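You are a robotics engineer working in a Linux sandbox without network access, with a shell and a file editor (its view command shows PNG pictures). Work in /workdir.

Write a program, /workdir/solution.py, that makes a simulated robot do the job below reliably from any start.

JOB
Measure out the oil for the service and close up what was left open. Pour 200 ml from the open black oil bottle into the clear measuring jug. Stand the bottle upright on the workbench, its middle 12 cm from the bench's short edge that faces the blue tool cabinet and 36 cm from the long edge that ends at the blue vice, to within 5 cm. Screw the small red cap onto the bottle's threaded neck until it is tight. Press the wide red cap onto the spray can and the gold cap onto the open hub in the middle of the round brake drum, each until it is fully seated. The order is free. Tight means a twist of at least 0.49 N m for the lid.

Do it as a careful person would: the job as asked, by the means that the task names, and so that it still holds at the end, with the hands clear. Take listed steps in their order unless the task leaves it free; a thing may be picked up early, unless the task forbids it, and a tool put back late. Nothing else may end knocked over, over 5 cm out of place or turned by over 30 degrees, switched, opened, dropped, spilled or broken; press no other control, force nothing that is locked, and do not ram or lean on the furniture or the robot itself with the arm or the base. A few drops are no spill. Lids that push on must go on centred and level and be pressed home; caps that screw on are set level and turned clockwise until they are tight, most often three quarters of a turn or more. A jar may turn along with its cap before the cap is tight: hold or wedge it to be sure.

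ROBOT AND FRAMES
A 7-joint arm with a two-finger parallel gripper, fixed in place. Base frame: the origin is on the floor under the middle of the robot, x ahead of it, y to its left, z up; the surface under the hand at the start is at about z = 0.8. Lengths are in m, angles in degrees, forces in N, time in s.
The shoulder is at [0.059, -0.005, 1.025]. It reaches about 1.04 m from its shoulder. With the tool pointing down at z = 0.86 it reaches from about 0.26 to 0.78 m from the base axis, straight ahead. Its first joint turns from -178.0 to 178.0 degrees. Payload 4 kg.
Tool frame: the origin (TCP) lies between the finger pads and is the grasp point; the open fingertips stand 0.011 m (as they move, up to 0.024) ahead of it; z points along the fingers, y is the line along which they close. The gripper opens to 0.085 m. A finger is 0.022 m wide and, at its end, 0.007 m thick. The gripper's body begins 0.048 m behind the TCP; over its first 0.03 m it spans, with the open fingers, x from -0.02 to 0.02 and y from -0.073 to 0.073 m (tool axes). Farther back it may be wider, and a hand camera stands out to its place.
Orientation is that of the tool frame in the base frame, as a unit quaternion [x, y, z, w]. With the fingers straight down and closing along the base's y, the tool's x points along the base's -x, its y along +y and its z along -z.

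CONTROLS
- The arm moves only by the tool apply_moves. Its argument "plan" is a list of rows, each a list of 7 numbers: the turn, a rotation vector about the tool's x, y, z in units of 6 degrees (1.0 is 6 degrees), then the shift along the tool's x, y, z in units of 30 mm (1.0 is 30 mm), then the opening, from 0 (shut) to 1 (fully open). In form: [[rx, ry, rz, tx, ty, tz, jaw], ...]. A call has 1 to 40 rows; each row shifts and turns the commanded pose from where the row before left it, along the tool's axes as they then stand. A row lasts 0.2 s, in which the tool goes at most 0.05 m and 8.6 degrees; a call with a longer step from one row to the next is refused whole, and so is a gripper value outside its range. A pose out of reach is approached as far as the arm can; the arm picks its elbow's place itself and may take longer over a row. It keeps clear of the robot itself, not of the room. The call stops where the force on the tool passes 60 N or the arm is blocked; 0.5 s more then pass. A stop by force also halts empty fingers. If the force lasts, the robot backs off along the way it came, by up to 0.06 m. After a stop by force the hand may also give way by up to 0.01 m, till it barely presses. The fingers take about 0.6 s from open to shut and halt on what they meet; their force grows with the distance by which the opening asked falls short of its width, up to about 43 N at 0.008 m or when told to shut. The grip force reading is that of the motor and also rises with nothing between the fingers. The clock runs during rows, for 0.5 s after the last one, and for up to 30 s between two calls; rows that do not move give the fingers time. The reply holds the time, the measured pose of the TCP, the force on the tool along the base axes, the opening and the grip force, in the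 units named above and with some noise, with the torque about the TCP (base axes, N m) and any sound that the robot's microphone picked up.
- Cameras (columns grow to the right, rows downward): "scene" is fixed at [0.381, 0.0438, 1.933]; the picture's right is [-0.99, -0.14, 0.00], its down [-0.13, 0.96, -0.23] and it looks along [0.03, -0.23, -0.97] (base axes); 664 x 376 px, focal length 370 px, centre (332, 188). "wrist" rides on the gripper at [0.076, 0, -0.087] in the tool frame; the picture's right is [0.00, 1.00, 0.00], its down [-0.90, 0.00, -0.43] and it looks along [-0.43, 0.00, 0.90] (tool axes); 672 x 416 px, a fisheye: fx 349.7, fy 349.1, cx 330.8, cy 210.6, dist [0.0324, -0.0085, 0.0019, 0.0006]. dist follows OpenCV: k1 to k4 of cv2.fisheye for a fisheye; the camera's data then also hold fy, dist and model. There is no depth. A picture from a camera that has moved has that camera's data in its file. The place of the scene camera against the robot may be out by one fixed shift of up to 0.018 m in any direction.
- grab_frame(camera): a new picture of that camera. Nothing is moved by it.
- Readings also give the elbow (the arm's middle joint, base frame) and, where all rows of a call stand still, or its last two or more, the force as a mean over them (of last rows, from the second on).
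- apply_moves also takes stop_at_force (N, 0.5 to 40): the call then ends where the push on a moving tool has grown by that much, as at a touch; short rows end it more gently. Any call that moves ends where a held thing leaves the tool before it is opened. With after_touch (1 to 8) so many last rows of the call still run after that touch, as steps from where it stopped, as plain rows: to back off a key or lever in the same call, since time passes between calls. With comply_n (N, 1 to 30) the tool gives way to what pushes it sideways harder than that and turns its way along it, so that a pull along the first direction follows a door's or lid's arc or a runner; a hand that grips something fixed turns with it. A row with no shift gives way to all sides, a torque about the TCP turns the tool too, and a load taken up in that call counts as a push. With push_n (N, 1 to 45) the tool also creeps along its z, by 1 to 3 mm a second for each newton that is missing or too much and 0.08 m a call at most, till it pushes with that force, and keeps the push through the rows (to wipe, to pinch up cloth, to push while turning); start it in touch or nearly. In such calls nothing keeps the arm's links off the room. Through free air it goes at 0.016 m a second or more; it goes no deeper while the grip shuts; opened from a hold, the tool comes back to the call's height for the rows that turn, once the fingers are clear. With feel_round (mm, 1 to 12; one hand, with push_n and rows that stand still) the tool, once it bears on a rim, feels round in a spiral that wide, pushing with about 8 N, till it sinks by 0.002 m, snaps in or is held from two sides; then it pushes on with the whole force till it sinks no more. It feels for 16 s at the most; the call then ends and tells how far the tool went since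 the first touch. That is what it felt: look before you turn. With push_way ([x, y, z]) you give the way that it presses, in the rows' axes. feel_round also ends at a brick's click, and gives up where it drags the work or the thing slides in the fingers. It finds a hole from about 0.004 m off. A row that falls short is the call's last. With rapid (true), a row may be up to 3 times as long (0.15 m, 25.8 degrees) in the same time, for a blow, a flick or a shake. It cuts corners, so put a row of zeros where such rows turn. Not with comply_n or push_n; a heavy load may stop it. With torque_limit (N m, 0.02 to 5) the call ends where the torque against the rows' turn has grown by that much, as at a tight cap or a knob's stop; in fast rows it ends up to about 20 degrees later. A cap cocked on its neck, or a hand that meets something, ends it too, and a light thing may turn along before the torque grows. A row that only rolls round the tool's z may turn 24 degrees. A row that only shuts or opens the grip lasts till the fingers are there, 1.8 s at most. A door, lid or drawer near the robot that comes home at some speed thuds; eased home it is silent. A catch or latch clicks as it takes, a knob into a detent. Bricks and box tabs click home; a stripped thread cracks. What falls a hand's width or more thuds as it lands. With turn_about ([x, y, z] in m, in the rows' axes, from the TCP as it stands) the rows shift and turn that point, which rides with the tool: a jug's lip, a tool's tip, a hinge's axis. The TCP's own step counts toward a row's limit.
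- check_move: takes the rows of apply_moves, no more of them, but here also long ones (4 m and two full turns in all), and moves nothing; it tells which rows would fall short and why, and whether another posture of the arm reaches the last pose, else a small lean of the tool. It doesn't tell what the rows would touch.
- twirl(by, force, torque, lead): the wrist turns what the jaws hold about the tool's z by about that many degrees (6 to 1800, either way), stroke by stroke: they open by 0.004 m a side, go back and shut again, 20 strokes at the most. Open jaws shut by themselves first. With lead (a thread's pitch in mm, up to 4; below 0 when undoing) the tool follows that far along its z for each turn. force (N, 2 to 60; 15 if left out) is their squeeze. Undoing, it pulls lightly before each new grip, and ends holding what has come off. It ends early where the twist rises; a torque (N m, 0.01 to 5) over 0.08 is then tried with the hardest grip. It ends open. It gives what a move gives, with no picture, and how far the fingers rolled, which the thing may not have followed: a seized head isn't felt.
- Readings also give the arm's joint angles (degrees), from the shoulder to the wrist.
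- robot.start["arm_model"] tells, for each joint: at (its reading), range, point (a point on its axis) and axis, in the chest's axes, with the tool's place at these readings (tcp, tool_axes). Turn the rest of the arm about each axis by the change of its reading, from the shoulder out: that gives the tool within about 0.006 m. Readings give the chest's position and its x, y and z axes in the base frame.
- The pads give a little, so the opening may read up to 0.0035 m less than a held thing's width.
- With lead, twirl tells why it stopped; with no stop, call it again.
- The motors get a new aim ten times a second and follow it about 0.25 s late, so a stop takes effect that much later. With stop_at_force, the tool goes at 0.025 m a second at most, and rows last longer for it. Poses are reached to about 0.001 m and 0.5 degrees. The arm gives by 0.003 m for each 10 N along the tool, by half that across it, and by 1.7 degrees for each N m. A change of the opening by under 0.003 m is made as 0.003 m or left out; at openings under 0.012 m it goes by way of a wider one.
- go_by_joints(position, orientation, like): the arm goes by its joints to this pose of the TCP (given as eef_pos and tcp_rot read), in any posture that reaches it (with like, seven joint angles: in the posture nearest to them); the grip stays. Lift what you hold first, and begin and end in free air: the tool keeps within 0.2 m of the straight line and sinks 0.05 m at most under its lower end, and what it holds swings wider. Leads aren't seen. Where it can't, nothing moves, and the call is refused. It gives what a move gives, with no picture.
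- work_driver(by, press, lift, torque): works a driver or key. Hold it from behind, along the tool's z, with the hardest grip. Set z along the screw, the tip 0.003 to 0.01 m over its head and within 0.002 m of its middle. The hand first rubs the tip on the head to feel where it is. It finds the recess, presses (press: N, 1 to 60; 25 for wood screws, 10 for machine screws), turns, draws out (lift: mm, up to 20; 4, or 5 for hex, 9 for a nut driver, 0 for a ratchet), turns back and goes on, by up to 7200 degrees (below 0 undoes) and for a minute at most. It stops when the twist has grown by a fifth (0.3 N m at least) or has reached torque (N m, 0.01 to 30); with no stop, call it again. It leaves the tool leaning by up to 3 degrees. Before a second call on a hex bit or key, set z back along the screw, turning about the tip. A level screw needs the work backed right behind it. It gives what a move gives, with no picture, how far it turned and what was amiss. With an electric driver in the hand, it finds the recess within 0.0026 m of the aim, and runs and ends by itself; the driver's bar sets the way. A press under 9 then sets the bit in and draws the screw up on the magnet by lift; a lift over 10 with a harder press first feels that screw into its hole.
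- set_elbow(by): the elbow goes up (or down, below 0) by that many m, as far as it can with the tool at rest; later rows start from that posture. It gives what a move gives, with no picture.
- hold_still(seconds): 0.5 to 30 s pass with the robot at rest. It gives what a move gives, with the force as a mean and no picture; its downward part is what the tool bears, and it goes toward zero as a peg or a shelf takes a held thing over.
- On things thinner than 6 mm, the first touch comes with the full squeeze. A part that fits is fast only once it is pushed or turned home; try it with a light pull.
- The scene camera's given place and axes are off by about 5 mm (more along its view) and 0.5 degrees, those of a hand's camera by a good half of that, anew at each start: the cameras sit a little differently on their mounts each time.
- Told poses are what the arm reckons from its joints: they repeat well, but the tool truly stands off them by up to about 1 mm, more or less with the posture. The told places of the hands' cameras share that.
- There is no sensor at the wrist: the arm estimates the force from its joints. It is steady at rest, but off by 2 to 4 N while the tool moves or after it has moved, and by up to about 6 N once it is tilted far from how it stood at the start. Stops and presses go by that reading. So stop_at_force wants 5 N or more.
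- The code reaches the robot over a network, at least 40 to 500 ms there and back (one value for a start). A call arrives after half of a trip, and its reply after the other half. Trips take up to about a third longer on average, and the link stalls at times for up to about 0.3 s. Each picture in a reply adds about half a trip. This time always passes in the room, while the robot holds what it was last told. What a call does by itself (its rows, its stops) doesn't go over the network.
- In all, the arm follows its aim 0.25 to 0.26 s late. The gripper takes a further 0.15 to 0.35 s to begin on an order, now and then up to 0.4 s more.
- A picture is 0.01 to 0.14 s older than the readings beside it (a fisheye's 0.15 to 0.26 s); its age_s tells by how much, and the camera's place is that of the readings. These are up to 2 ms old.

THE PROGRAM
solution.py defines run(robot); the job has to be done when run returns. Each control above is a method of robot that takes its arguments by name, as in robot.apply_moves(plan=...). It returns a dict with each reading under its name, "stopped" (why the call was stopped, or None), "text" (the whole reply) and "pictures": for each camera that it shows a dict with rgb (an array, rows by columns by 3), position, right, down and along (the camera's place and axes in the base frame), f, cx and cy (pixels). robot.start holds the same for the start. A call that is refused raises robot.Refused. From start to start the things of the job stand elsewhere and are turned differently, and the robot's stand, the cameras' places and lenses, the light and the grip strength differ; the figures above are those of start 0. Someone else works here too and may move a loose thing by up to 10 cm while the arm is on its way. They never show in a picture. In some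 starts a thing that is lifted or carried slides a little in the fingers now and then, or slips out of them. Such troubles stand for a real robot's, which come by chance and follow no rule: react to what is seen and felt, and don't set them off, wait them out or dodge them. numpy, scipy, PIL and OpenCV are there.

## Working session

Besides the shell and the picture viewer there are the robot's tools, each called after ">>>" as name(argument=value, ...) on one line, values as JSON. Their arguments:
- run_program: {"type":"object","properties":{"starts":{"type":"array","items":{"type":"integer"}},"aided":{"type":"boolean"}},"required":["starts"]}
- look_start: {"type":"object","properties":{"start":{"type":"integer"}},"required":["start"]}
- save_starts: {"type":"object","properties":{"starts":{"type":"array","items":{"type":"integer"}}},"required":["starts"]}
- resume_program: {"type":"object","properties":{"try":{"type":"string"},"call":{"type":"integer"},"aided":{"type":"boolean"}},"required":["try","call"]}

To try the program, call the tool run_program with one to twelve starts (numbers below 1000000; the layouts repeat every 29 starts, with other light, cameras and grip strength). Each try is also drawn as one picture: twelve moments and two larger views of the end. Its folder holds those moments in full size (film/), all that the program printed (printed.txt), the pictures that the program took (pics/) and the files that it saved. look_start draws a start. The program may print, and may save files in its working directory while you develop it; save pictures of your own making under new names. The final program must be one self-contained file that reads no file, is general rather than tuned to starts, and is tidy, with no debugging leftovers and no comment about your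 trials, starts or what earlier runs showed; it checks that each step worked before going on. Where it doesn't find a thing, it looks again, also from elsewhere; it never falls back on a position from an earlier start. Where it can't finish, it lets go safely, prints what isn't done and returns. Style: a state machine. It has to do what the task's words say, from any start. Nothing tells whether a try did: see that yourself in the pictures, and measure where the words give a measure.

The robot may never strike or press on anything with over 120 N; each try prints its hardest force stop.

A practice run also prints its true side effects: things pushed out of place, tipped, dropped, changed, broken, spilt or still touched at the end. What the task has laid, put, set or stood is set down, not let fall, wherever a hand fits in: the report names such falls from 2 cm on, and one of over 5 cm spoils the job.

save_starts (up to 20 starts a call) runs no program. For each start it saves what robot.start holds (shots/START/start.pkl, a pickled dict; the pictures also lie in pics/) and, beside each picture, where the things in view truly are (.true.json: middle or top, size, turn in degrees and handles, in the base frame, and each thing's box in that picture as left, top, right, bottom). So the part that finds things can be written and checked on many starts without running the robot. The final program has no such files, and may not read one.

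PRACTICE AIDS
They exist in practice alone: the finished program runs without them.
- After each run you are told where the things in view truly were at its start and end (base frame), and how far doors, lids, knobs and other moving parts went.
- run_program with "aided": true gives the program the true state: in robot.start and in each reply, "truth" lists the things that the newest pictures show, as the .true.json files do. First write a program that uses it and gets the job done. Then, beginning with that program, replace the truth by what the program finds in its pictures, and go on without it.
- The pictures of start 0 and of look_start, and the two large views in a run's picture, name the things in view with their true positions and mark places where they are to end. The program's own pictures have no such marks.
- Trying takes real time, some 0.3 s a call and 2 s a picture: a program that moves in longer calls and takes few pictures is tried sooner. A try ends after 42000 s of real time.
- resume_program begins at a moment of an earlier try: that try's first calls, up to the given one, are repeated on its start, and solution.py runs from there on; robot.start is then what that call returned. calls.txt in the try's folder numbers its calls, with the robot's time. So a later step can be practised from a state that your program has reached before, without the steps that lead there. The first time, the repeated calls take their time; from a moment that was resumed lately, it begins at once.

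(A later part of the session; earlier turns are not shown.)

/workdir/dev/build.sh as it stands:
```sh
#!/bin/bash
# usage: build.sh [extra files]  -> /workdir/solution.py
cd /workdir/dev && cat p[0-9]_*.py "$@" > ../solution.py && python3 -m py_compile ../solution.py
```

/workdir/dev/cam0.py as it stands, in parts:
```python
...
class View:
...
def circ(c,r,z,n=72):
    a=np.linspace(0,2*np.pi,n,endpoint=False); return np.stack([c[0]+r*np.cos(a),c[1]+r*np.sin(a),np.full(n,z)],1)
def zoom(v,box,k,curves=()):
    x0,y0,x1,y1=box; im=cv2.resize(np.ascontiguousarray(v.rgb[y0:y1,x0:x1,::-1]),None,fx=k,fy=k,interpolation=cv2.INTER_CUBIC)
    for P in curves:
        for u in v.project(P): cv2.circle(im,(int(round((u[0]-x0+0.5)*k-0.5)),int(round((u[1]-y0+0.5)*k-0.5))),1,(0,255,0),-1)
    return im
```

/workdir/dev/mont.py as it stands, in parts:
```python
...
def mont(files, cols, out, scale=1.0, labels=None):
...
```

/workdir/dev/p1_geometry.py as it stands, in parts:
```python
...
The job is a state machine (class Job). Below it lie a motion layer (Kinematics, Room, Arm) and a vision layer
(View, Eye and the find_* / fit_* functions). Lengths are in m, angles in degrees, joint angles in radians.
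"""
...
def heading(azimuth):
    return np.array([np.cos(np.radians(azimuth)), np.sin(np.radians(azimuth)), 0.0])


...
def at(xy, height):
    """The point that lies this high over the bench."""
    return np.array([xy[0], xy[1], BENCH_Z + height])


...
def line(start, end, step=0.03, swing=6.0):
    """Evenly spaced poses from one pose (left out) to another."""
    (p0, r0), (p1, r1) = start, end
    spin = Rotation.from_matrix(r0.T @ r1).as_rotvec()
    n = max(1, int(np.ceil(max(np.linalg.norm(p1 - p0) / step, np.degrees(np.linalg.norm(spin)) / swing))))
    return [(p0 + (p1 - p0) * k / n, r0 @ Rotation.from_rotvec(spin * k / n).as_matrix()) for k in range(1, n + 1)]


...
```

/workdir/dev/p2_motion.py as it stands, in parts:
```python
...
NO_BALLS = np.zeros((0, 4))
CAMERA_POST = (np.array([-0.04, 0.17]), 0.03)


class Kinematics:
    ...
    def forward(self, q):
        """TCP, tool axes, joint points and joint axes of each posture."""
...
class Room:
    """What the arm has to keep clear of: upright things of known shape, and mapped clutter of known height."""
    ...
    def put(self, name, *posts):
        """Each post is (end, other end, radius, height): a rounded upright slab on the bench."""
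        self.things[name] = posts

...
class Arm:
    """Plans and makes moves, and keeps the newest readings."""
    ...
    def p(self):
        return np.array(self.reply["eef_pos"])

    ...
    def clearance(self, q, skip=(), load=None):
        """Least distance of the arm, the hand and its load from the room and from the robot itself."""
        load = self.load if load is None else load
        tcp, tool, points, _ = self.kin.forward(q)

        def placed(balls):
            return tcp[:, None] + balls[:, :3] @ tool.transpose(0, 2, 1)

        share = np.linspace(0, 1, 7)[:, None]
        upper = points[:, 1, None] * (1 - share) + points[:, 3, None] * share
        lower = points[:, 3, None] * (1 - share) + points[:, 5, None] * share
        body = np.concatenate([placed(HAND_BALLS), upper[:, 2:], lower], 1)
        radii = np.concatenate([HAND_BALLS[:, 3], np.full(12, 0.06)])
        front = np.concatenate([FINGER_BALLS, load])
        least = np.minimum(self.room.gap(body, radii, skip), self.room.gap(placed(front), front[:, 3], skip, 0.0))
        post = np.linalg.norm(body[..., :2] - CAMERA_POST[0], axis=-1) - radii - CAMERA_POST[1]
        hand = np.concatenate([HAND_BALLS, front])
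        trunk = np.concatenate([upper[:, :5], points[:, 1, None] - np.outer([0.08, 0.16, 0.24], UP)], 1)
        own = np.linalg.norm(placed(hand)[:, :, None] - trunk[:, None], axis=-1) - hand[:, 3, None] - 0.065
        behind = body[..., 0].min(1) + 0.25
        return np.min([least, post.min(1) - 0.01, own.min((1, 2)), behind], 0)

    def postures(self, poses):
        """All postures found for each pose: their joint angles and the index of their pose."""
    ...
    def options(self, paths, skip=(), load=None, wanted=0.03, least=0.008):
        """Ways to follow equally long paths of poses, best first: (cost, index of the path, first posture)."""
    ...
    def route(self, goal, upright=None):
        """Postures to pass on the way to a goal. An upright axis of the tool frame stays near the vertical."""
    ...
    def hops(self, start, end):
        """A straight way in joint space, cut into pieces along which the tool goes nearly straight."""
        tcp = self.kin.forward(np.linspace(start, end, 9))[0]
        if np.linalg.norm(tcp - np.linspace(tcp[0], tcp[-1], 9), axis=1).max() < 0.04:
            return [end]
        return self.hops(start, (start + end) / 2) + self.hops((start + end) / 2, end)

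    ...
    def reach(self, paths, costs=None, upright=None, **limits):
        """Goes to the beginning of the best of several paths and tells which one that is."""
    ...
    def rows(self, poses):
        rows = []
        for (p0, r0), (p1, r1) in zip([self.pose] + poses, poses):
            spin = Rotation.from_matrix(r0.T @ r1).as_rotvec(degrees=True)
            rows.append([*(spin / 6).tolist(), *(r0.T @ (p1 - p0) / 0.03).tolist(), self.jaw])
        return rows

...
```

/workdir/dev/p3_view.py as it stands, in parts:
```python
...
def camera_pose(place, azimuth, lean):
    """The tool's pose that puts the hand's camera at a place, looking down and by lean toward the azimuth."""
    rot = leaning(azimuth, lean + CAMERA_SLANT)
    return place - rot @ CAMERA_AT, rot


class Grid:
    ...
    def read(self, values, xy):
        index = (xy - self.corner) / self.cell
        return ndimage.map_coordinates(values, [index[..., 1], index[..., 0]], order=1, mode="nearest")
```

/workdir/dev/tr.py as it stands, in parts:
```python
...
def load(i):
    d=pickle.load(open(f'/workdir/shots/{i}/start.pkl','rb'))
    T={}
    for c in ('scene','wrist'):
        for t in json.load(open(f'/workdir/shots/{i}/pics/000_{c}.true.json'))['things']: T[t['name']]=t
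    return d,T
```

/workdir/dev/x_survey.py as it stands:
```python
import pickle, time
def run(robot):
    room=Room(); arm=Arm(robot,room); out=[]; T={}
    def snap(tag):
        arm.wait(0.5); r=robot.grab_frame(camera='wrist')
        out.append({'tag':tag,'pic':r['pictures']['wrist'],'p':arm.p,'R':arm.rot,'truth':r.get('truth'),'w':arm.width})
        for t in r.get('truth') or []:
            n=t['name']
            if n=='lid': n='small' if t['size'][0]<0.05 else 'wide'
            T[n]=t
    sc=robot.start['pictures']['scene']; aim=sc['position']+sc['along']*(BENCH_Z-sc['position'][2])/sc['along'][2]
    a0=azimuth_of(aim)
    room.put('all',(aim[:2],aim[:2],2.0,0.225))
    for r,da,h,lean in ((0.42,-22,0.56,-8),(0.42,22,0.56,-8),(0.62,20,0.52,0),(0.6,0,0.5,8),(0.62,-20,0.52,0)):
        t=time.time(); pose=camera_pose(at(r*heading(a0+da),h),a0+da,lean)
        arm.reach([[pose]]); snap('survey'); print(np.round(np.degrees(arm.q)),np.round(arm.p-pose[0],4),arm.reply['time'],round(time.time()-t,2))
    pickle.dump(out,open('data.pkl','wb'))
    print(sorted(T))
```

>>> run_program(starts=[0,8], aided=true)

```text
start 0: the program ran to its end; ended at 25 s after 15 calls; force stops 0; side effects: none; picture: runs/008_start0/film.png
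truly, at the start (base frame, m): motor oil bottle middle [0.397, 0.014, 0.911], turned 45.0 degrees; measuring jug middle [0.591, -0.133, 0.872], turned -31.0 degrees; workbench top top [0.552, -0.226, 0.8], turned 135.0 degrees; penetrating oil can middle [0.61, -0.374, 0.881], turned 79.0 degrees; brake drum middle [0.433, -0.663, 0.834], turned 7.0 degrees; spark plug middle [0.361, -0.332, 0.843], turned 149.0 degrees; mower cylinder head middle [0.361, -0.332, 0.818], turned 149.0 degrees; lid middle [0.24, -0.368, 0.811], turned 135.0 degrees
truly, at the end (base frame, m): motor oil bottle middle [0.397, 0.014, 0.911], turned 45.0 degrees; measuring jug middle [0.591, -0.133, 0.872], turned -31.0 degrees; workbench top top [0.552, -0.226, 0.8], turned 135.0 degrees; penetrating oil can middle [0.61, -0.374, 0.881], turned 79.0 degrees; brake drum middle [0.433, -0.663, 0.834], turned 7.0 degrees; spark plug middle [0.361, -0.332, 0.843], turned 149.0 degrees; wheel nut middle [0.394, -0.632, 0.856], turned 7.0 degrees; wheel nut middle [0.464, -0.623, 0.856], turned 7.0 degrees; mower cylinder head middle [0.361, -0.332, 0.818], turned 149.0 degrees; lid middle [0.559, -0.474, 0.823], turned 135.0 degrees; lid middle [0.24, -0.368, 0.811], turned 135.0 degrees; grease cap middle [0.226, -0.523, 0.815], turned 135.0 degrees; wheel nut middle [0.402, -0.702, 0.856], turned 7.0 degrees; wheel nut middle [0.473, -0.694, 0.856], turned 7.0 degrees
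truly, parts that move: vice jaw slides from 0 (shut) to 80 (open) mm: -0 at the start, -0 to -0 on the way, -0 at the end
[-57.  -7.   3.  77.  -2.  93.  10.] [0.0004 0.     0.    ] 10.4 6.0
[ -9. -10.  -0.  79.  -1.  93.   2.] [-0.  0.  0.] 14.8 3.25
[-9. 12.  1. 69. -1. 74.  2.] [ 0.     -0.0002  0.    ] 17.9 2.53
[-32.   6.   1.  84.  -3.  57.   6.] [-0.0002  0.0004 -0.0001] 21.1 2.67
[-54.  15.   1.  65.  -3.  75.   7.] [ 0.0001  0.0001 -0.0002] 24.4 2.55
['brake drum', 'grease cap', 'measuring jug', 'motor oil bottle', 'mower cylinder head', 'penetrating oil can', 'small', 'spark plug', 'vice jaw', 'wheel nut', 'wide', 'workbench top']

start 8: the program crashed; ended at 9 s after 4 calls; force stops 0; side effects: none; picture: runs/008_start8/film.png
truly, at the start (base frame, m): motor oil bottle middle [0.49, 0.583, 0.911], turned -177.0 degrees; measuring jug middle [0.388, 0.72, 0.872], turned 0.0 degrees; workbench top top [0.55, 0.63, 0.8], turned 180.0 degrees; penetrating oil can middle [0.628, 0.647, 0.881], turned -68.0 degrees; brake drum middle [0.768, 0.206, 0.834], turned -39.0 degrees; vice jaw middle [0.24, 0.2, 0.87], slid to -0.0 (shut 0.0, open 0.08); vice screw bar middle [0.165, 0.2, 0.846], turned to -0.0 degrees (shut 0.0, open 200.0); grease cap middle [0.53, 0.19, 0.815], turned 180.0 degrees; lid middle [0.43, 0.31, 0.811], turned 180.0 degrees
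truly, at the end (base frame, m): motor oil bottle middle [0.49, 0.583, 0.911], turned -177.0 degrees; measuring jug middle [0.388, 0.72, 0.872], turned 0.0 degrees; workbench top top [0.55, 0.63, 0.8], turned 180.0 degrees; penetrating oil can middle [0.628, 0.647, 0.881], turned -68.0 degrees; brake drum middle [0.768, 0.206, 0.834], turned -39.0 degrees; vice jaw middle [0.24, 0.2, 0.87], slid to -0.0 (shut 0.0, open 0.08)
truly, parts that move: vice jaw slides from 0 (shut) to 80 (open) mm: -0 at the start, -0 to -0 on the way, -0 at the end; vice screw bar turns from 0 (shut) to 200 (open) degrees: -0 at the start, -0 to -0 on the way, -0 at the end
[ 22. -10.   0.  79.   1.  93.  -4.] [0.0001 0.0002 0.0001] 8.9 5.29
Traceback (most recent call last):
  File "solution.py", line 396, in run
    arm.reach([[pose]]); snap('survey'); print(np.round(np.degrees(arm.q)),np.round(arm.p-pose[0],4),arm.reply['time'],round(time.time()-t,2))
    ~~~~~~~~~^^^^^^^^^^
  File "solution.py", line 312, in reach
    raise Trouble("no way found for the arm")
<run_path>.Trouble: no way found for the arm
```

```bash
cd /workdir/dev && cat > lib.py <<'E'
import glob,pickle,json,sys,time
def loadlib(g,extra=()):
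    src=''.join(open(f).read() for f in sorted(glob.glob('/workdir/dev/p[0-9]_*.py'))+list(extra))
    open('/tmp/lib_all.py','w').write(src)
    exec(compile(src,'/tmp/lib_all.py','exec'),g)
class Still:
    class Refused(Exception): pass
    def __init__(s,i): s.start=pickle.load(open(f'/workdir/shots/{i}/start.pkl','rb'))
E
python3 - <<'E'
from lib import *; loadlib(globals())
robot=Still(8); room=Room(); arm=Arm(robot,room)
arm.reply=dict(robot.start); arm.reply['joint angles']=[22,-10,0,79,1,93,-4]
room.put('all',(np.zeros(2),np.zeros(2),2.0,0.225))
pose=camera_pose(at(.42*heading(61),.56),61,-8)
t=time.time();q,i=arm.postures([pose]); print(np.round(np.degrees(q)),arm.clearance(q),time.time()-t)
o=arm.options([[pose]]); print(o)
t=time.time();print(arm.route(o[0][2]),time.time()-t)
E
cat ../runs/008_start8/calls.txt
```

```text
[[ 72.  -5.  -0.  76.   3.  92. -11.]] [0.04974618] 0.010971784591674805
[(np.float64(0.09531803423317993), np.int64(0), array([ 1.26517902e+00, -9.28070752e-02, -1.45164471e-04,  1.32085660e+00,
        5.98129887e-02,  1.61386736e+00, -1.88608919e-01]))]
[array([ 1.26517902e+00, -9.28070752e-02, -1.45164471e-04,  1.32085660e+00,
        5.98129887e-02,  1.61386736e+00, -1.88608919e-01])] 0.0020585060119628906
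1 7.8 s go_by_joints
2 8.9 s hold_still
3 9.0 s grab_frame
```

```bash
cd /workdir/dev && cat > x_t.py <<'E'
def run(robot):
    room=Room(); arm=Arm(robot,room)
    room.put('all',(np.zeros(2),np.zeros(2),2.0,0.225))
    for az in (61,50,40,55,61,70,85):
        pose=camera_pose(at(.42*heading(az),.56),az,-8)
        o=arm.options([[pose]]); q=o[0][2]
        print(az,np.round(np.degrees(q)),'hops',len(arm.hops(arm.q,q)),np.round(arm.kin.forward(q)[2][0,[3,5]],3).tolist())
        try:
            arm.reply=robot.go_by_joints(position=pose[0].tolist(),like=np.degrees(q).tolist(),orientation=Rotation.from_matrix(pose[1]).as_quat().tolist()); print('  ok',arm.reply['joint angles'])
        except robot.Refused as e:
            print('  refused',e); print('  ',robot.check_move(plan=arm.rows(line(arm.pose,pose)))['text'])
E
./build.sh x_t.py
```

```text
(no output)
```

>>> resume_program(try="008_start8", call=3)

```text
start 8: the program crashed; ended at 15 s after 9 calls; force stops 0; side effects: none; picture: runs/009_start8/film.png
truly, at the start (base frame, m): motor oil bottle middle [0.49, 0.583, 0.911], turned -177.0 degrees; measuring jug middle [0.388, 0.72, 0.872], turned 0.0 degrees; workbench top top [0.55, 0.63, 0.8], turned 180.0 degrees; penetrating oil can middle [0.628, 0.647, 0.881], turned -68.0 degrees; brake drum middle [0.768, 0.206, 0.834], turned -39.0 degrees; vice jaw middle [0.24, 0.2, 0.87], slid to -0.0 (shut 0.0, open 0.08); vice screw bar middle [0.165, 0.2, 0.846], turned to -0.0 degrees (shut 0.0, open 200.0); grease cap middle [0.53, 0.19, 0.815], turned 180.0 degrees; lid middle [0.43, 0.31, 0.811], turned 180.0 degrees
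truly, at the end (base frame, m): motor oil bottle middle [0.49, 0.583, 0.911], turned -177.0 degrees; measuring jug middle [0.388, 0.72, 0.872], turned 0.0 degrees; workbench top top [0.55, 0.63, 0.8], turned 180.0 degrees; penetrating oil can middle [0.628, 0.647, 0.881], turned -68.0 degrees; brake drum middle [0.768, 0.206, 0.834], turned -39.0 degrees; vice jaw middle [0.24, 0.2, 0.87], slid to -0.0 (shut 0.0, open 0.08); vice screw bar middle [0.165, 0.2, 0.846], turned to -0.0 degrees (shut 0.0, open 200.0)
truly, parts that move: vice jaw slides from 0 (shut) to 80 (open) mm: -0 at the start, -0 to -0 on the way, -0 at the end; vice screw bar turns from 0 (shut) to 200 (open) degrees: -0 at the start, -0 to -0 on the way, -0 at the end
61 [ 72.  -5.  -0.  76.   3.  92. -11.] hops 1 [[0.053, -0.039, 1.444], [0.136, 0.245, 1.549]]
  refused it found no way there; nothing moved
   every row is in reach
50 [ 60.  -7.  -0.  77.   3.  93. -10.] hops 1 [[0.04, -0.045, 1.443], [0.18, 0.215, 1.549]]
  ok [56.8, -6.7, -2.9, 76.9, 2.5, 92.5, -9.2]
40 [49. -8. -0. 78.  3. 93. -8.] hops 1 [[0.026, -0.047, 1.442], [0.215, 0.18, 1.549]]
  ok [51.7, -8.0, 2.5, 77.9, 2.8, 92.7, -8.7]
55 [ 66.  -6.  -0.  76.   3.  93. -10.] hops 1 [[0.047, -0.043, 1.443], [0.161, 0.23, 1.549]]
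  ok [62.9, -6.0, -2.9, 76.1, 3.2, 92.7, -10.2]
61 [ 72.  -5.  -0.  76.   3.  92. -11.] hops 1 [[0.053, -0.039, 1.444], [0.136, 0.245, 1.549]]
  refused it found no way there; nothing moved
   every row is in reach
70 [ 82.  -4.  -0.  75.   4.  92. -11.] hops 1 [[0.061, -0.031, 1.445], [0.096, 0.264, 1.549]]
  refused it found no way there; nothing moved
   every row is in reach
Traceback (most recent call last):
  File "solution.py", line 386, in run
    o=arm.options([[pose]]); q=o[0][2]
                               ~^^^
IndexError: list index out of range
```

```bash
cd /workdir/dev && python3 - <<'E'
from cam0 import *; from tr import *; from mont import mont
ims=[]
for i in (28,):
    d,T=load(i); v=View(d['pictures']['scene']); print(v.c)
    cv=[np.array([[-.04,.17,z] for z in np.arange(.75,1.7,.05)]),circ((-.04,.17),.1,1.5)]
    ims.append(zoom(v,(400,220,664,376),3,cv))
mont(ims,1,'v.png')
E
```

```text
[0.3118 0.3709 1.9814]
```

View /workdir/dev/v.png

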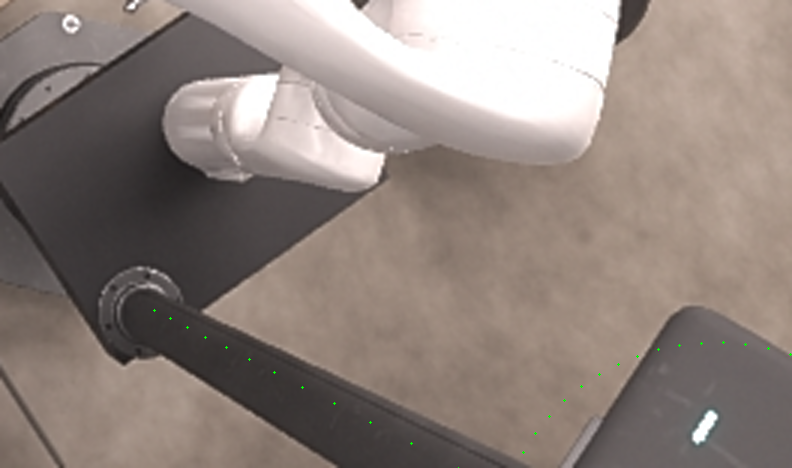

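```bash
cd /workdir/dev && python3 - <<'E'
s=open('p2_motion.py').read()
s=s.replace('''CAMERA_POST = (np.array([-0.04, 0.17]), 0.03)
''','''# The post on the robot's stand, and the head that it carries.
POST_XY, POST_RADIUS = np.array([-0.04, 0.17]), 0.045
HEAD_AT, HEAD_RADIUS = np.array([-0.04, 0.17, 1.5]), 0.11
''')
s=s.replace('''        post = np.linalg.norm(body[..., :2] - CAMERA_POST[0], axis=-1) - radii - CAMERA_POST[1]
''','''        post = np.minimum(np.linalg.norm(body[..., :2] - POST_XY, axis=-1) - POST_RADIUS,
                          np.linalg.norm(body - HEAD_AT, axis=-1) - HEAD_RADIUS) - radii
''').replace("post.min(1) - 0.01,","post.min(1),")
open('p2_motion.py','w').write(s)
s=open('x_survey.py').read()
s=s.replace('''t=time.time(); pose=camera_pose(at(r*heading(a0+da),h),a0+da,lean)
        arm.reach([[pose]]); snap('survey'); print(np.round(np.degrees(arm.q)),np.round(arm.p-pose[0],4),arm.reply['time'],round(time.time()-t,2))''',
'''alt=[(dr,dh,dl,dd) for dr,dh,dl,dd in ((0,0,0,0),(0.05,0,-4,0),(0.05,-0.06,-4,0),(0.08,-0.1,-6,0),(0.05,-0.05,-4,-10))]
        i=arm.reach([[camera_pose(at((r+dr)*heading(a0+da+dd),h+dh),a0+da+dd,lean+dl)] for dr,dh,dl,dd in alt],costs=np.arange(5)*0.5); snap('survey'); print(i,end=' ')''').replace("print(sorted(T))","print(len(T))")
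open('x_survey.py','w').write(s)
E
./build.sh x_survey.py
```

```text
(no output)
```

>>> run_program(starts=[1,2,6,8,11,15,17,21,23,26], aided=true)

```text
start 1: the program ran to its end; ended at 24 s after 15 calls; force stops 0; side effects: none; picture: runs/010_start1/film.png
truly, at the start (base frame, m): motor oil bottle middle [0.729, -0.28, 0.911], turned -135.0 degrees; measuring jug middle [0.708, -0.49, 0.872], turned 98.0 degrees; workbench top top [0.63, -0.55, 0.8], turned 90.0 degrees; penetrating oil can middle [0.555, -0.494, 0.881], turned -128.0 degrees; brake drum middle [0.205, -0.686, 0.834], turned -75.0 degrees; vice jaw middle [0.2, -0.239, 0.87], slid to -0.0 (shut 0.0, open 0.08); vice screw bar middle [0.2, -0.165, 0.846], turned to -0.0 degrees (shut 0.0, open 200.0); lid middle [0.31, -0.43, 0.811], turned 90.0 degrees; grease cap middle [0.19, -0.53, 0.815], turned 90.0 degrees; spark plug middle [0.42, -0.49, 0.843], turned 104.0 degrees; wheel nut middle [0.23, -0.643, 0.856], turned -75.0 degrees; mower cylinder head middle [0.42, -0.49, 0.818], turned 104.0 degrees
truly, at the end (base frame, m): motor oil bottle middle [0.729, -0.28, 0.911], turned -135.0 degrees; measuring jug middle [0.708, -0.49, 0.872], turned 98.0 degrees; workbench top top [0.63, -0.55, 0.8], turned 90.0 degrees; penetrating oil can middle [0.555, -0.494, 0.881], turned -128.0 degrees; brake drum middle [0.205, -0.686, 0.834], turned -75.0 degrees; wheel nut middle [0.23, -0.643, 0.856], turned -75.0 degrees; spark plug middle [0.42, -0.49, 0.843], turned 104.0 degrees; grease cap middle [0.19, -0.53, 0.815], turned 90.0 degrees; wheel nut middle [0.162, -0.661, 0.856], turned -75.0 degrees; lid middle [0.31, -0.43, 0.811], turned 90.0 degrees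; wheel nut middle [0.249, -0.711, 0.856], turned -75.0 degrees; mower cylinder head middle [0.42, -0.49, 0.818], turned 104.0 degrees; wheel nut middle [0.18, -0.729, 0.856], turned -75.0 degrees; vice jaw middle [0.2, -0.239, 0.87], slid to -0.0 (shut 0.0, open 0.08)
truly, parts that move: vice jaw slides from 0 (shut) to 80 (open) mm: -0 at the start, -0 to -0 on the way, -0 at the end; vice screw bar turns from 0 (shut) to 200 (open) degrees: -0 at the start, -0 to -0 on the way, -0 at the end
1 1 0 0 0 11

start 2: the program ran to its end; ended at 30 s after 16 calls; force stops 0; side effects: none; picture: runs/010_start2/film.png
truly, at the start (base frame, m): motor oil bottle middle [0.395, -0.037, 0.911], turned 42.0 degrees; measuring jug middle [0.611, 0.045, 0.872], turned -62.0 degrees; workbench top top [0.693, -0.156, 0.8], turned 135.0 degrees; penetrating oil can middle [0.785, -0.091, 0.881], turned 143.0 degrees; brake drum middle [0.59, -0.559, 0.834], turned 124.0 degrees; vice jaw middle [0.169, -0.24, 0.87], slid to -0.0 (shut 0.0, open 0.08); vice screw bar middle [0.117, -0.187, 0.846], turned to -0.0 degrees (shut 0.0, open 200.0); lid middle [0.382, -0.297, 0.811], turned 135.0 degrees; grease cap middle [0.368, -0.453, 0.815], turned 135.0 degrees; spark plug middle [0.502, -0.262, 0.843], turned 149.0 degrees; mower cylinder head middle [0.502, -0.262, 0.818], turned 149.0 degrees
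truly, at the end (base frame, m): motor oil bottle middle [0.395, -0.037, 0.911], turned 42.0 degrees; measuring jug middle [0.611, 0.045, 0.872], turned -62.0 degrees; workbench top top [0.693, -0.156, 0.8], turned 135.0 degrees; penetrating oil can middle [0.785, -0.091, 0.881], turned 143.0 degrees; brake drum middle [0.59, -0.559, 0.834], turned 124.0 degrees; grease cap middle [0.368, -0.453, 0.815], turned 135.0 degrees; wheel nut middle [0.541, -0.549, 0.856], turned 124.0 degrees; wheel nut middle [0.599, -0.509, 0.856], turned 124.0 degrees; spark plug middle [0.502, -0.262, 0.843], turned 149.0 degrees; lid middle [0.382, -0.297, 0.811], turned 135.0 degrees; mower cylinder head middle [0.502, -0.262, 0.818], turned 149.0 degrees; wheel nut middle [0.58, -0.608, 0.856], turned 124.0 degrees; wheel nut middle [0.639, -0.568, 0.856], turned 124.0 degrees
truly, parts that move: vice jaw slides from 0 (shut) to 80 (open) mm: -0 at the start, -0 to -0 on the way, -0 at the end; vice screw bar turns from 0 (shut) to 200 (open) degrees: -0 at the start, -0 to -0 on the way, -0 at the end
1 1 0 0 0 12

start 6: the program ran to its end; ended at 27 s after 17 calls; force stops 0; side effects: none; picture: runs/010_start6/film.png
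truly, at the start (base frame, m): motor oil bottle middle [0.261, 0.075, 0.911], turned 87.0 degrees; measuring jug middle [0.482, 0.264, 0.872], turned 87.0 degrees; workbench top top [0.55, 0.23, 0.8], turned 180.0 degrees; penetrating oil can middle [0.638, 0.161, 0.881], turned -61.0 degrees; brake drum middle [0.803, -0.208, 0.834], turned 177.0 degrees; vice jaw middle [0.239, -0.2, 0.87], slid to -0.0 (shut 0.0, open 0.08); vice screw bar middle [0.165, -0.2, 0.846], turned to -0.0 degrees (shut 0.0, open 200.0); grease cap middle [0.53, -0.21, 0.815], turned 180.0 degrees; lid middle [0.43, -0.09, 0.811], turned 180.0 degrees
truly, at the end (base frame, m): motor oil bottle middle [0.261, 0.075, 0.911], turned 87.0 degrees; measuring jug middle [0.482, 0.264, 0.872], turned 87.0 degrees; workbench top top [0.55, 0.23, 0.8], turned 180.0 degrees; penetrating oil can middle [0.638, 0.161, 0.881], turned -61.0 degrees; brake drum middle [0.803, -0.208, 0.834], turned 177.0 degrees; spark plug middle [0.49, 0.02, 0.843], turned -166.0 degrees; wheel nut middle [0.769, -0.171, 0.856], turned 177.0 degrees; grease cap middle [0.53, -0.21, 0.815], turned 180.0 degrees; mower cylinder head middle [0.49, 0.02, 0.818], turned -166.0 degrees; lid middle [0.43, -0.09, 0.811], turned 180.0 degrees; wheel nut middle [0.766, -0.242, 0.856], turned 177.0 degrees; lid middle [0.73, 0.06, 0.823], turned 180.0 degrees; wheel nut middle [0.84, -0.175, 0.856], turned 177.0 degrees
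truly, parts that move: vice jaw slides from 0 (shut) to 80 (open) mm: -0 at the start, -0 to -0 on the way, -0 at the end; vice screw bar turns from 0 (shut) to 200 (open) degrees: -0 at the start, -0 to -0 on the way, -0 at the end
1 0 0 0 0 12

start 8: the program ran to its end; ended at 27 s after 18 calls; force stops 0; side effects: none; picture: runs/010_start8/film.png
truly, at the start (base frame, m): motor oil bottle middle [0.49, 0.583, 0.911], turned -177.0 degrees; measuring jug middle [0.388, 0.72, 0.872], turned 0.0 degrees; workbench top top [0.55, 0.63, 0.8], turned 180.0 degrees; penetrating oil can middle [0.628, 0.647, 0.881], turned -68.0 degrees; brake drum middle [0.768, 0.206, 0.834], turned -39.0 degrees; vice jaw middle [0.24, 0.2, 0.87], slid to -0.0 (shut 0.0, open 0.08); vice screw bar middle [0.165, 0.2, 0.846], turned to -0.0 degrees (shut 0.0, open 200.0); grease cap middle [0.53, 0.19, 0.815], turned 180.0 degrees; lid middle [0.43, 0.31, 0.811], turned 180.0 degrees
truly, at the end (base frame, m): motor oil bottle middle [0.49, 0.583, 0.911], turned -177.0 degrees; measuring jug middle [0.388, 0.72, 0.872], turned 0.0 degrees; workbench top top [0.55, 0.63, 0.8], turned 180.0 degrees; penetrating oil can middle [0.628, 0.647, 0.881], turned -68.0 degrees; brake drum middle [0.768, 0.206, 0.834], turned -39.0 degrees; wheel nut middle [0.718, 0.201, 0.856], turned -39.0 degrees; grease cap middle [0.53, 0.19, 0.815], turned 180.0 degrees; wheel nut middle [0.763, 0.255, 0.856], turned -39.0 degrees; wheel nut middle [0.773, 0.156, 0.856], turned -39.0 degrees; lid middle [0.43, 0.31, 0.811], turned 180.0 degrees; wheel nut middle [0.818, 0.211, 0.856], turned -39.0 degrees; spark plug middle [0.49, 0.42, 0.843], turned -166.0 degrees
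truly, parts that move: vice jaw slides from 0 (shut) to 80 (open) mm: -0 at the start, -0 to -0 on the way, -0 at the end; vice screw bar turns from 0 (shut) to 200 (open) degrees: -0 at the start, -0 to -0 on the way, -0 at the end
0 4 1 0 0 12

start 11: the program crashed; ended at 9 s after 5 calls; force stops 0; side effects: none; picture: runs/010_start11/film.png
truly, at the start (base frame, m): motor oil bottle middle [0.201, 0.365, 0.911], turned -137.0 degrees; measuring jug middle [0.233, 0.56, 0.872], turned -38.0 degrees; workbench top top [0.297, 0.552, 0.8], turned -135.0 degrees; penetrating oil can middle [0.521, 0.458, 0.881], turned 127.0 degrees; brake drum middle [0.756, 0.445, 0.834], turned 126.0 degrees
truly, at the end (base frame, m): motor oil bottle middle [0.201, 0.365, 0.911], turned -137.0 degrees; measuring jug middle [0.233, 0.56, 0.872], turned -38.0 degrees; workbench top top [0.297, 0.552, 0.8], turned -135.0 degrees; penetrating oil can middle [0.521, 0.458, 0.881], turned 127.0 degrees; brake drum middle [0.756, 0.445, 0.834], turned 126.0 degrees; vice jaw middle [0.382, 0.028, 0.87], slid to -0.0 (shut 0.0, open 0.08); vice screw bar middle [0.329, -0.025, 0.846], turned to -0.0 degrees (shut 0.0, open 200.0)
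truly, parts that move: vice jaw slides from 0 (shut) to 80 (open) mm: -0 at the start, -0 to -0 on the way, -0 at the end; vice screw bar turns from 0 (shut) to 200 (open) degrees: -0 at the start, -0 to -0 on the way, -0 at the end
0 Traceback (most recent call last):
  File "<frozen runpy>", line 203, in _run_module_as_main
  File "<frozen runpy>", line 88, in _run_code
  File "solution.py", line 399, in run
    i=arm.reach([[camera_pose(at((r+dr)*heading(a0+da+dd),h+dh),a0+da+dd,lean+dl)] for dr,dh,dl,dd in alt],costs=np.arange(5)*0.5); snap('survey'); print(i,end=' ')
  File "solution.py", line 315, in reach
    raise Trouble("no way found for the arm")
<run_path>.Trouble: no way found for the arm

start 15: the program ran to its end; ended at 20 s after 16 calls; force stops 0; side effects: none; picture: runs/010_start15/film.png
truly, at the start (base frame, m): motor oil bottle middle [0.367, -0.421, 0.911], turned 177.0 degrees; measuring jug middle [0.506, -0.592, 0.872], turned 31.0 degrees; workbench top top [0.43, -0.65, 0.8], turned 90.0 degrees; penetrating oil can middle [0.267, -0.736, 0.881], turned 63.0 degrees; brake drum middle [-0.011, -0.85, 0.834], turned 41.0 degrees; vice jaw middle [0.0, -0.34, 0.87], slid to -0.0 (shut 0.0, open 0.08); vice screw bar middle [0.0, -0.265, 0.846], turned to -0.0 degrees (shut 0.0, open 200.0)
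truly, at the end (base frame, m): motor oil bottle middle [0.367, -0.421, 0.911], turned 177.0 degrees; measuring jug middle [0.506, -0.592, 0.872], turned 31.0 degrees; workbench top top [0.43, -0.65, 0.8], turned 90.0 degrees; penetrating oil can middle [0.267, -0.736, 0.881], turned 63.0 degrees; brake drum middle [-0.011, -0.85, 0.834], turned 41.0 degrees; grease cap middle [-0.01, -0.63, 0.815], turned 90.0 degrees; lid middle [0.11, -0.53, 0.811], turned 90.0 degrees; spark plug middle [0.22, -0.59, 0.843], turned 104.0 degrees; wheel nut middle [-0.008, -0.8, 0.856], turned 41.0 degrees; vice jaw middle [0.0, -0.34, 0.87], slid to -0.0 (shut 0.0, open 0.08); mower cylinder head middle [0.22, -0.59, 0.818], turned 104.0 degrees; wheel nut middle [0.039, -0.853, 0.856], turned 41.0 degrees
truly, parts that move: vice jaw slides from 0 (shut) to 80 (open) mm: -0 at the start, -0 to -0 on the way, -0 at the end; vice screw bar turns from 0 (shut) to 200 (open) degrees: -0 at the start, -0 to -0 on the way, -0 at the end
0 1 0 0 0 12

start 17: the program ran to its end; ended at 22 s after 15 calls; force stops 0; side effects: none; picture: runs/010_start17/film.png
truly, at the start (base frame, m): motor oil bottle middle [0.533, -0.255, 0.911], turned 0.0 degrees; measuring jug middle [0.699, -0.554, 0.872], turned 1.0 degrees; workbench top top [0.63, -0.55, 0.8], turned 90.0 degrees; penetrating oil can middle [0.545, -0.561, 0.881], turned -45.0 degrees; brake drum middle [0.259, -0.733, 0.834], turned -154.0 degrees; vice jaw middle [0.2, -0.239, 0.87], slid to -0.0 (shut 0.0, open 0.08); vice screw bar middle [0.2, -0.165, 0.846], turned to -0.0 degrees (shut 0.0, open 200.0)
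truly, at the end (base frame, m): motor oil bottle middle [0.533, -0.255, 0.911], turned 0.0 degrees; measuring jug middle [0.699, -0.554, 0.872], turned 1.0 degrees; workbench top top [0.63, -0.55, 0.8], turned 90.0 degrees; penetrating oil can middle [0.545, -0.561, 0.881], turned -45.0 degrees; brake drum middle [0.259, -0.733, 0.834], turned -154.0 degrees; wheel nut middle [0.275, -0.686, 0.856], turned -154.0 degrees; grease cap middle [0.19, -0.53, 0.815], turned 90.0 degrees; wheel nut middle [0.212, -0.717, 0.856], turned -154.0 degrees; lid middle [0.31, -0.43, 0.811], turned 90.0 degrees; spark plug middle [0.42, -0.49, 0.843], turned 104.0 degrees; wheel nut middle [0.307, -0.749, 0.856], turned -154.0 degrees; wheel nut middle [0.243, -0.78, 0.856], turned -154.0 degrees; mower cylinder head middle [0.42, -0.49, 0.818], turned 104.0 degrees
truly, parts that move: vice jaw slides from 0 (shut) to 80 (open) mm: -0 at the start, -0 to -0 on the way, -0 at the end; vice screw bar turns from 0 (shut) to 200 (open) degrees: -0 at the start, -0 to -0 on the way, -0 at the end
1 1 0 0 0 11

start 21: the program ran to its end; ended at 29 s after 16 calls; force stops 0; side effects: none; picture: runs/010_start21/film.png
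truly, at the start (base frame, m): motor oil bottle middle [0.516, -0.007, 0.911], turned 135.0 degrees; measuring jug middle [0.712, -0.056, 0.872], turned 16.0 degrees; workbench top top [0.693, -0.156, 0.8], turned 135.0 degrees; penetrating oil can middle [0.648, -0.327, 0.881], turned -137.0 degrees; brake drum middle [0.621, -0.544, 0.834], turned -53.0 degrees; spark plug middle [0.502, -0.262, 0.843], turned 149.0 degrees; lid middle [0.382, -0.297, 0.811], turned 135.0 degrees; mower cylinder head middle [0.502, -0.262, 0.818], turned 149.0 degrees; vice jaw middle [0.169, -0.24, 0.87], slid to -0.0 (shut 0.0, open 0.08); grease cap middle [0.368, -0.453, 0.815], turned 135.0 degrees; vice screw bar middle [0.117, -0.187, 0.846], turned to -0.0 degrees (shut 0.0, open 200.0)
truly, at the end (base frame, m): motor oil bottle middle [0.516, -0.007, 0.911], turned 135.0 degrees; measuring jug middle [0.712, -0.056, 0.872], turned 16.0 degrees; workbench top top [0.693, -0.156, 0.8], turned 135.0 degrees; penetrating oil can middle [0.648, -0.327, 0.881], turned -137.0 degrees; brake drum middle [0.621, -0.544, 0.834], turned -53.0 degrees; grease cap middle [0.368, -0.453, 0.815], turned 135.0 degrees; wheel nut middle [0.571, -0.538, 0.856], turned -53.0 degrees; spark plug middle [0.502, -0.262, 0.843], turned 149.0 degrees; lid middle [0.382, -0.297, 0.811], turned 135.0 degrees; wheel nut middle [0.627, -0.495, 0.856], turned -53.0 degrees; mower cylinder head middle [0.502, -0.262, 0.818], turned 149.0 degrees; wheel nut middle [0.614, -0.594, 0.856], turned -53.0 degrees
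truly, parts that move: vice jaw slides from 0 (shut) to 80 (open) mm: -0 at the start, -0 to -0 on the way, -0 at the end; vice screw bar turns from 0 (shut) to 200 (open) degrees: -0 at the start, -0 to -0 on the way, -0 at the end
1 1 0 0 0 12

start 23: the program ran to its end; ended at 27 s after 17 calls; force stops 0; side effects: none; picture: runs/010_start23/film.png
truly, at the start (base frame, m): motor oil bottle middle [0.374, 0.316, 0.911], turned 173.0 degrees; measuring jug middle [0.408, 0.463, 0.872], turned 75.0 degrees; workbench top top [0.65, 0.43, 0.8], turned 180.0 degrees; penetrating oil can middle [0.63, 0.366, 0.881], turned -18.0 degrees; brake drum middle [0.807, -0.001, 0.834], turned 135.0 degrees; spark plug middle [0.59, 0.22, 0.843], turned -166.0 degrees; vice jaw middle [0.34, 0.0, 0.87], slid to -0.0 (shut 0.0, open 0.08); lid middle [0.53, 0.11, 0.811], turned 180.0 degrees; mower cylinder head middle [0.59, 0.22, 0.818], turned -166.0 degrees; vice screw bar middle [0.265, 0.0, 0.846], turned to -0.0 degrees (shut 0.0, open 200.0)
truly, at the end (base frame, m): motor oil bottle middle [0.374, 0.316, 0.911], turned 173.0 degrees; measuring jug middle [0.408, 0.463, 0.872], turned 75.0 degrees; workbench top top [0.65, 0.43, 0.8], turned 180.0 degrees; penetrating oil can middle [0.63, 0.366, 0.881], turned -18.0 degrees; brake drum middle [0.807, -0.001, 0.834], turned 135.0 degrees; wheel nut middle [0.757, -0.002, 0.856], turned 135.0 degrees; grease cap middle [0.63, -0.01, 0.815], turned 180.0 degrees; lid middle [0.53, 0.11, 0.811], turned 180.0 degrees; spark plug middle [0.59, 0.22, 0.843], turned -166.0 degrees; wheel nut middle [0.807, 0.049, 0.856], turned 135.0 degrees; vice jaw middle [0.34, 0.0, 0.87], slid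 to -0.0 (shut 0.0, open 0.08); wheel nut middle [0.807, -0.051, 0.856], turned 135.0 degrees; mower cylinder head middle [0.59, 0.22, 0.818], turned -166.0 degrees; wheel nut middle [0.857, -0.001, 0.856], turned 135.0 degrees
truly, parts that move: vice jaw slides from 0 (shut) to 80 (open) mm: -0 at the start, -0 to -0 on the way, -0 at the end; vice screw bar turns from 0 (shut) to 200 (open) degrees: -0 at the start, -0 to -0 on the way, -0 at the end
0 0 0 0 0 12

start 26: the program crashed; ended at 9 s after 5 calls; force stops 0; side effects: none; picture: runs/010_start26/film.png
truly, at the start (base frame, m): motor oil bottle middle [0.353, 0.463, 0.911], turned 47.0 degrees; measuring jug middle [0.223, 0.559, 0.872], turned 122.0 degrees; workbench top top [0.297, 0.552, 0.8], turned -135.0 degrees; penetrating oil can middle [0.402, 0.677, 0.881], turned 57.0 degrees; brake drum middle [0.731, 0.413, 0.834], turned -117.0 degrees
truly, at the end (base frame, m): motor oil bottle middle [0.353, 0.463, 0.911], turned 47.0 degrees; measuring jug middle [0.223, 0.559, 0.872], turned 122.0 degrees; workbench top top [0.297, 0.552, 0.8], turned -135.0 degrees; penetrating oil can middle [0.402, 0.677, 0.881], turned 57.0 degrees; brake drum middle [0.731, 0.413, 0.834], turned -117.0 degrees; vice jaw middle [0.382, 0.028, 0.87], slid to -0.0 (shut 0.0, open 0.08)
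truly, parts that move: vice jaw slides from 0 (shut) to 80 (open) mm: -0 at the start, -0 to -0 on the way, -0 at the end
0 Traceback (most recent call last):
  File "<frozen runpy>", line 203, in _run_module_as_main
  File "<frozen runpy>", line 88, in _run_code
  File "solution.py", line 399, in run
    i=arm.reach([[camera_pose(at((r+dr)*heading(a0+da+dd),h+dh),a0+da+dd,lean+dl)] for dr,dh,dl,dd in alt],costs=np.arange(5)*0.5); snap('survey'); print(i,end=' ')
  File "solution.py", line 315, in reach
    raise Trouble("no way found for the arm")
<run_path>.Trouble: no way found for the arm
```

```bash
cd /workdir/dev && python3 - <<'E'
from lib import *; loadlib(globals())
from cam0 import View; from mont import mont
ims=[]
for r in ('008_start0','010_start1','010_start17'):
    D=pickle.load(open(f'../runs/{r}/data.pkl','rb'))
    ims+= [np.ascontiguousarray(D[k]['pic']['rgb'][...,::-1]) for k in (0,1,3)]
mont(ims,3,'v.png')
E
```

```text
(no output)
```

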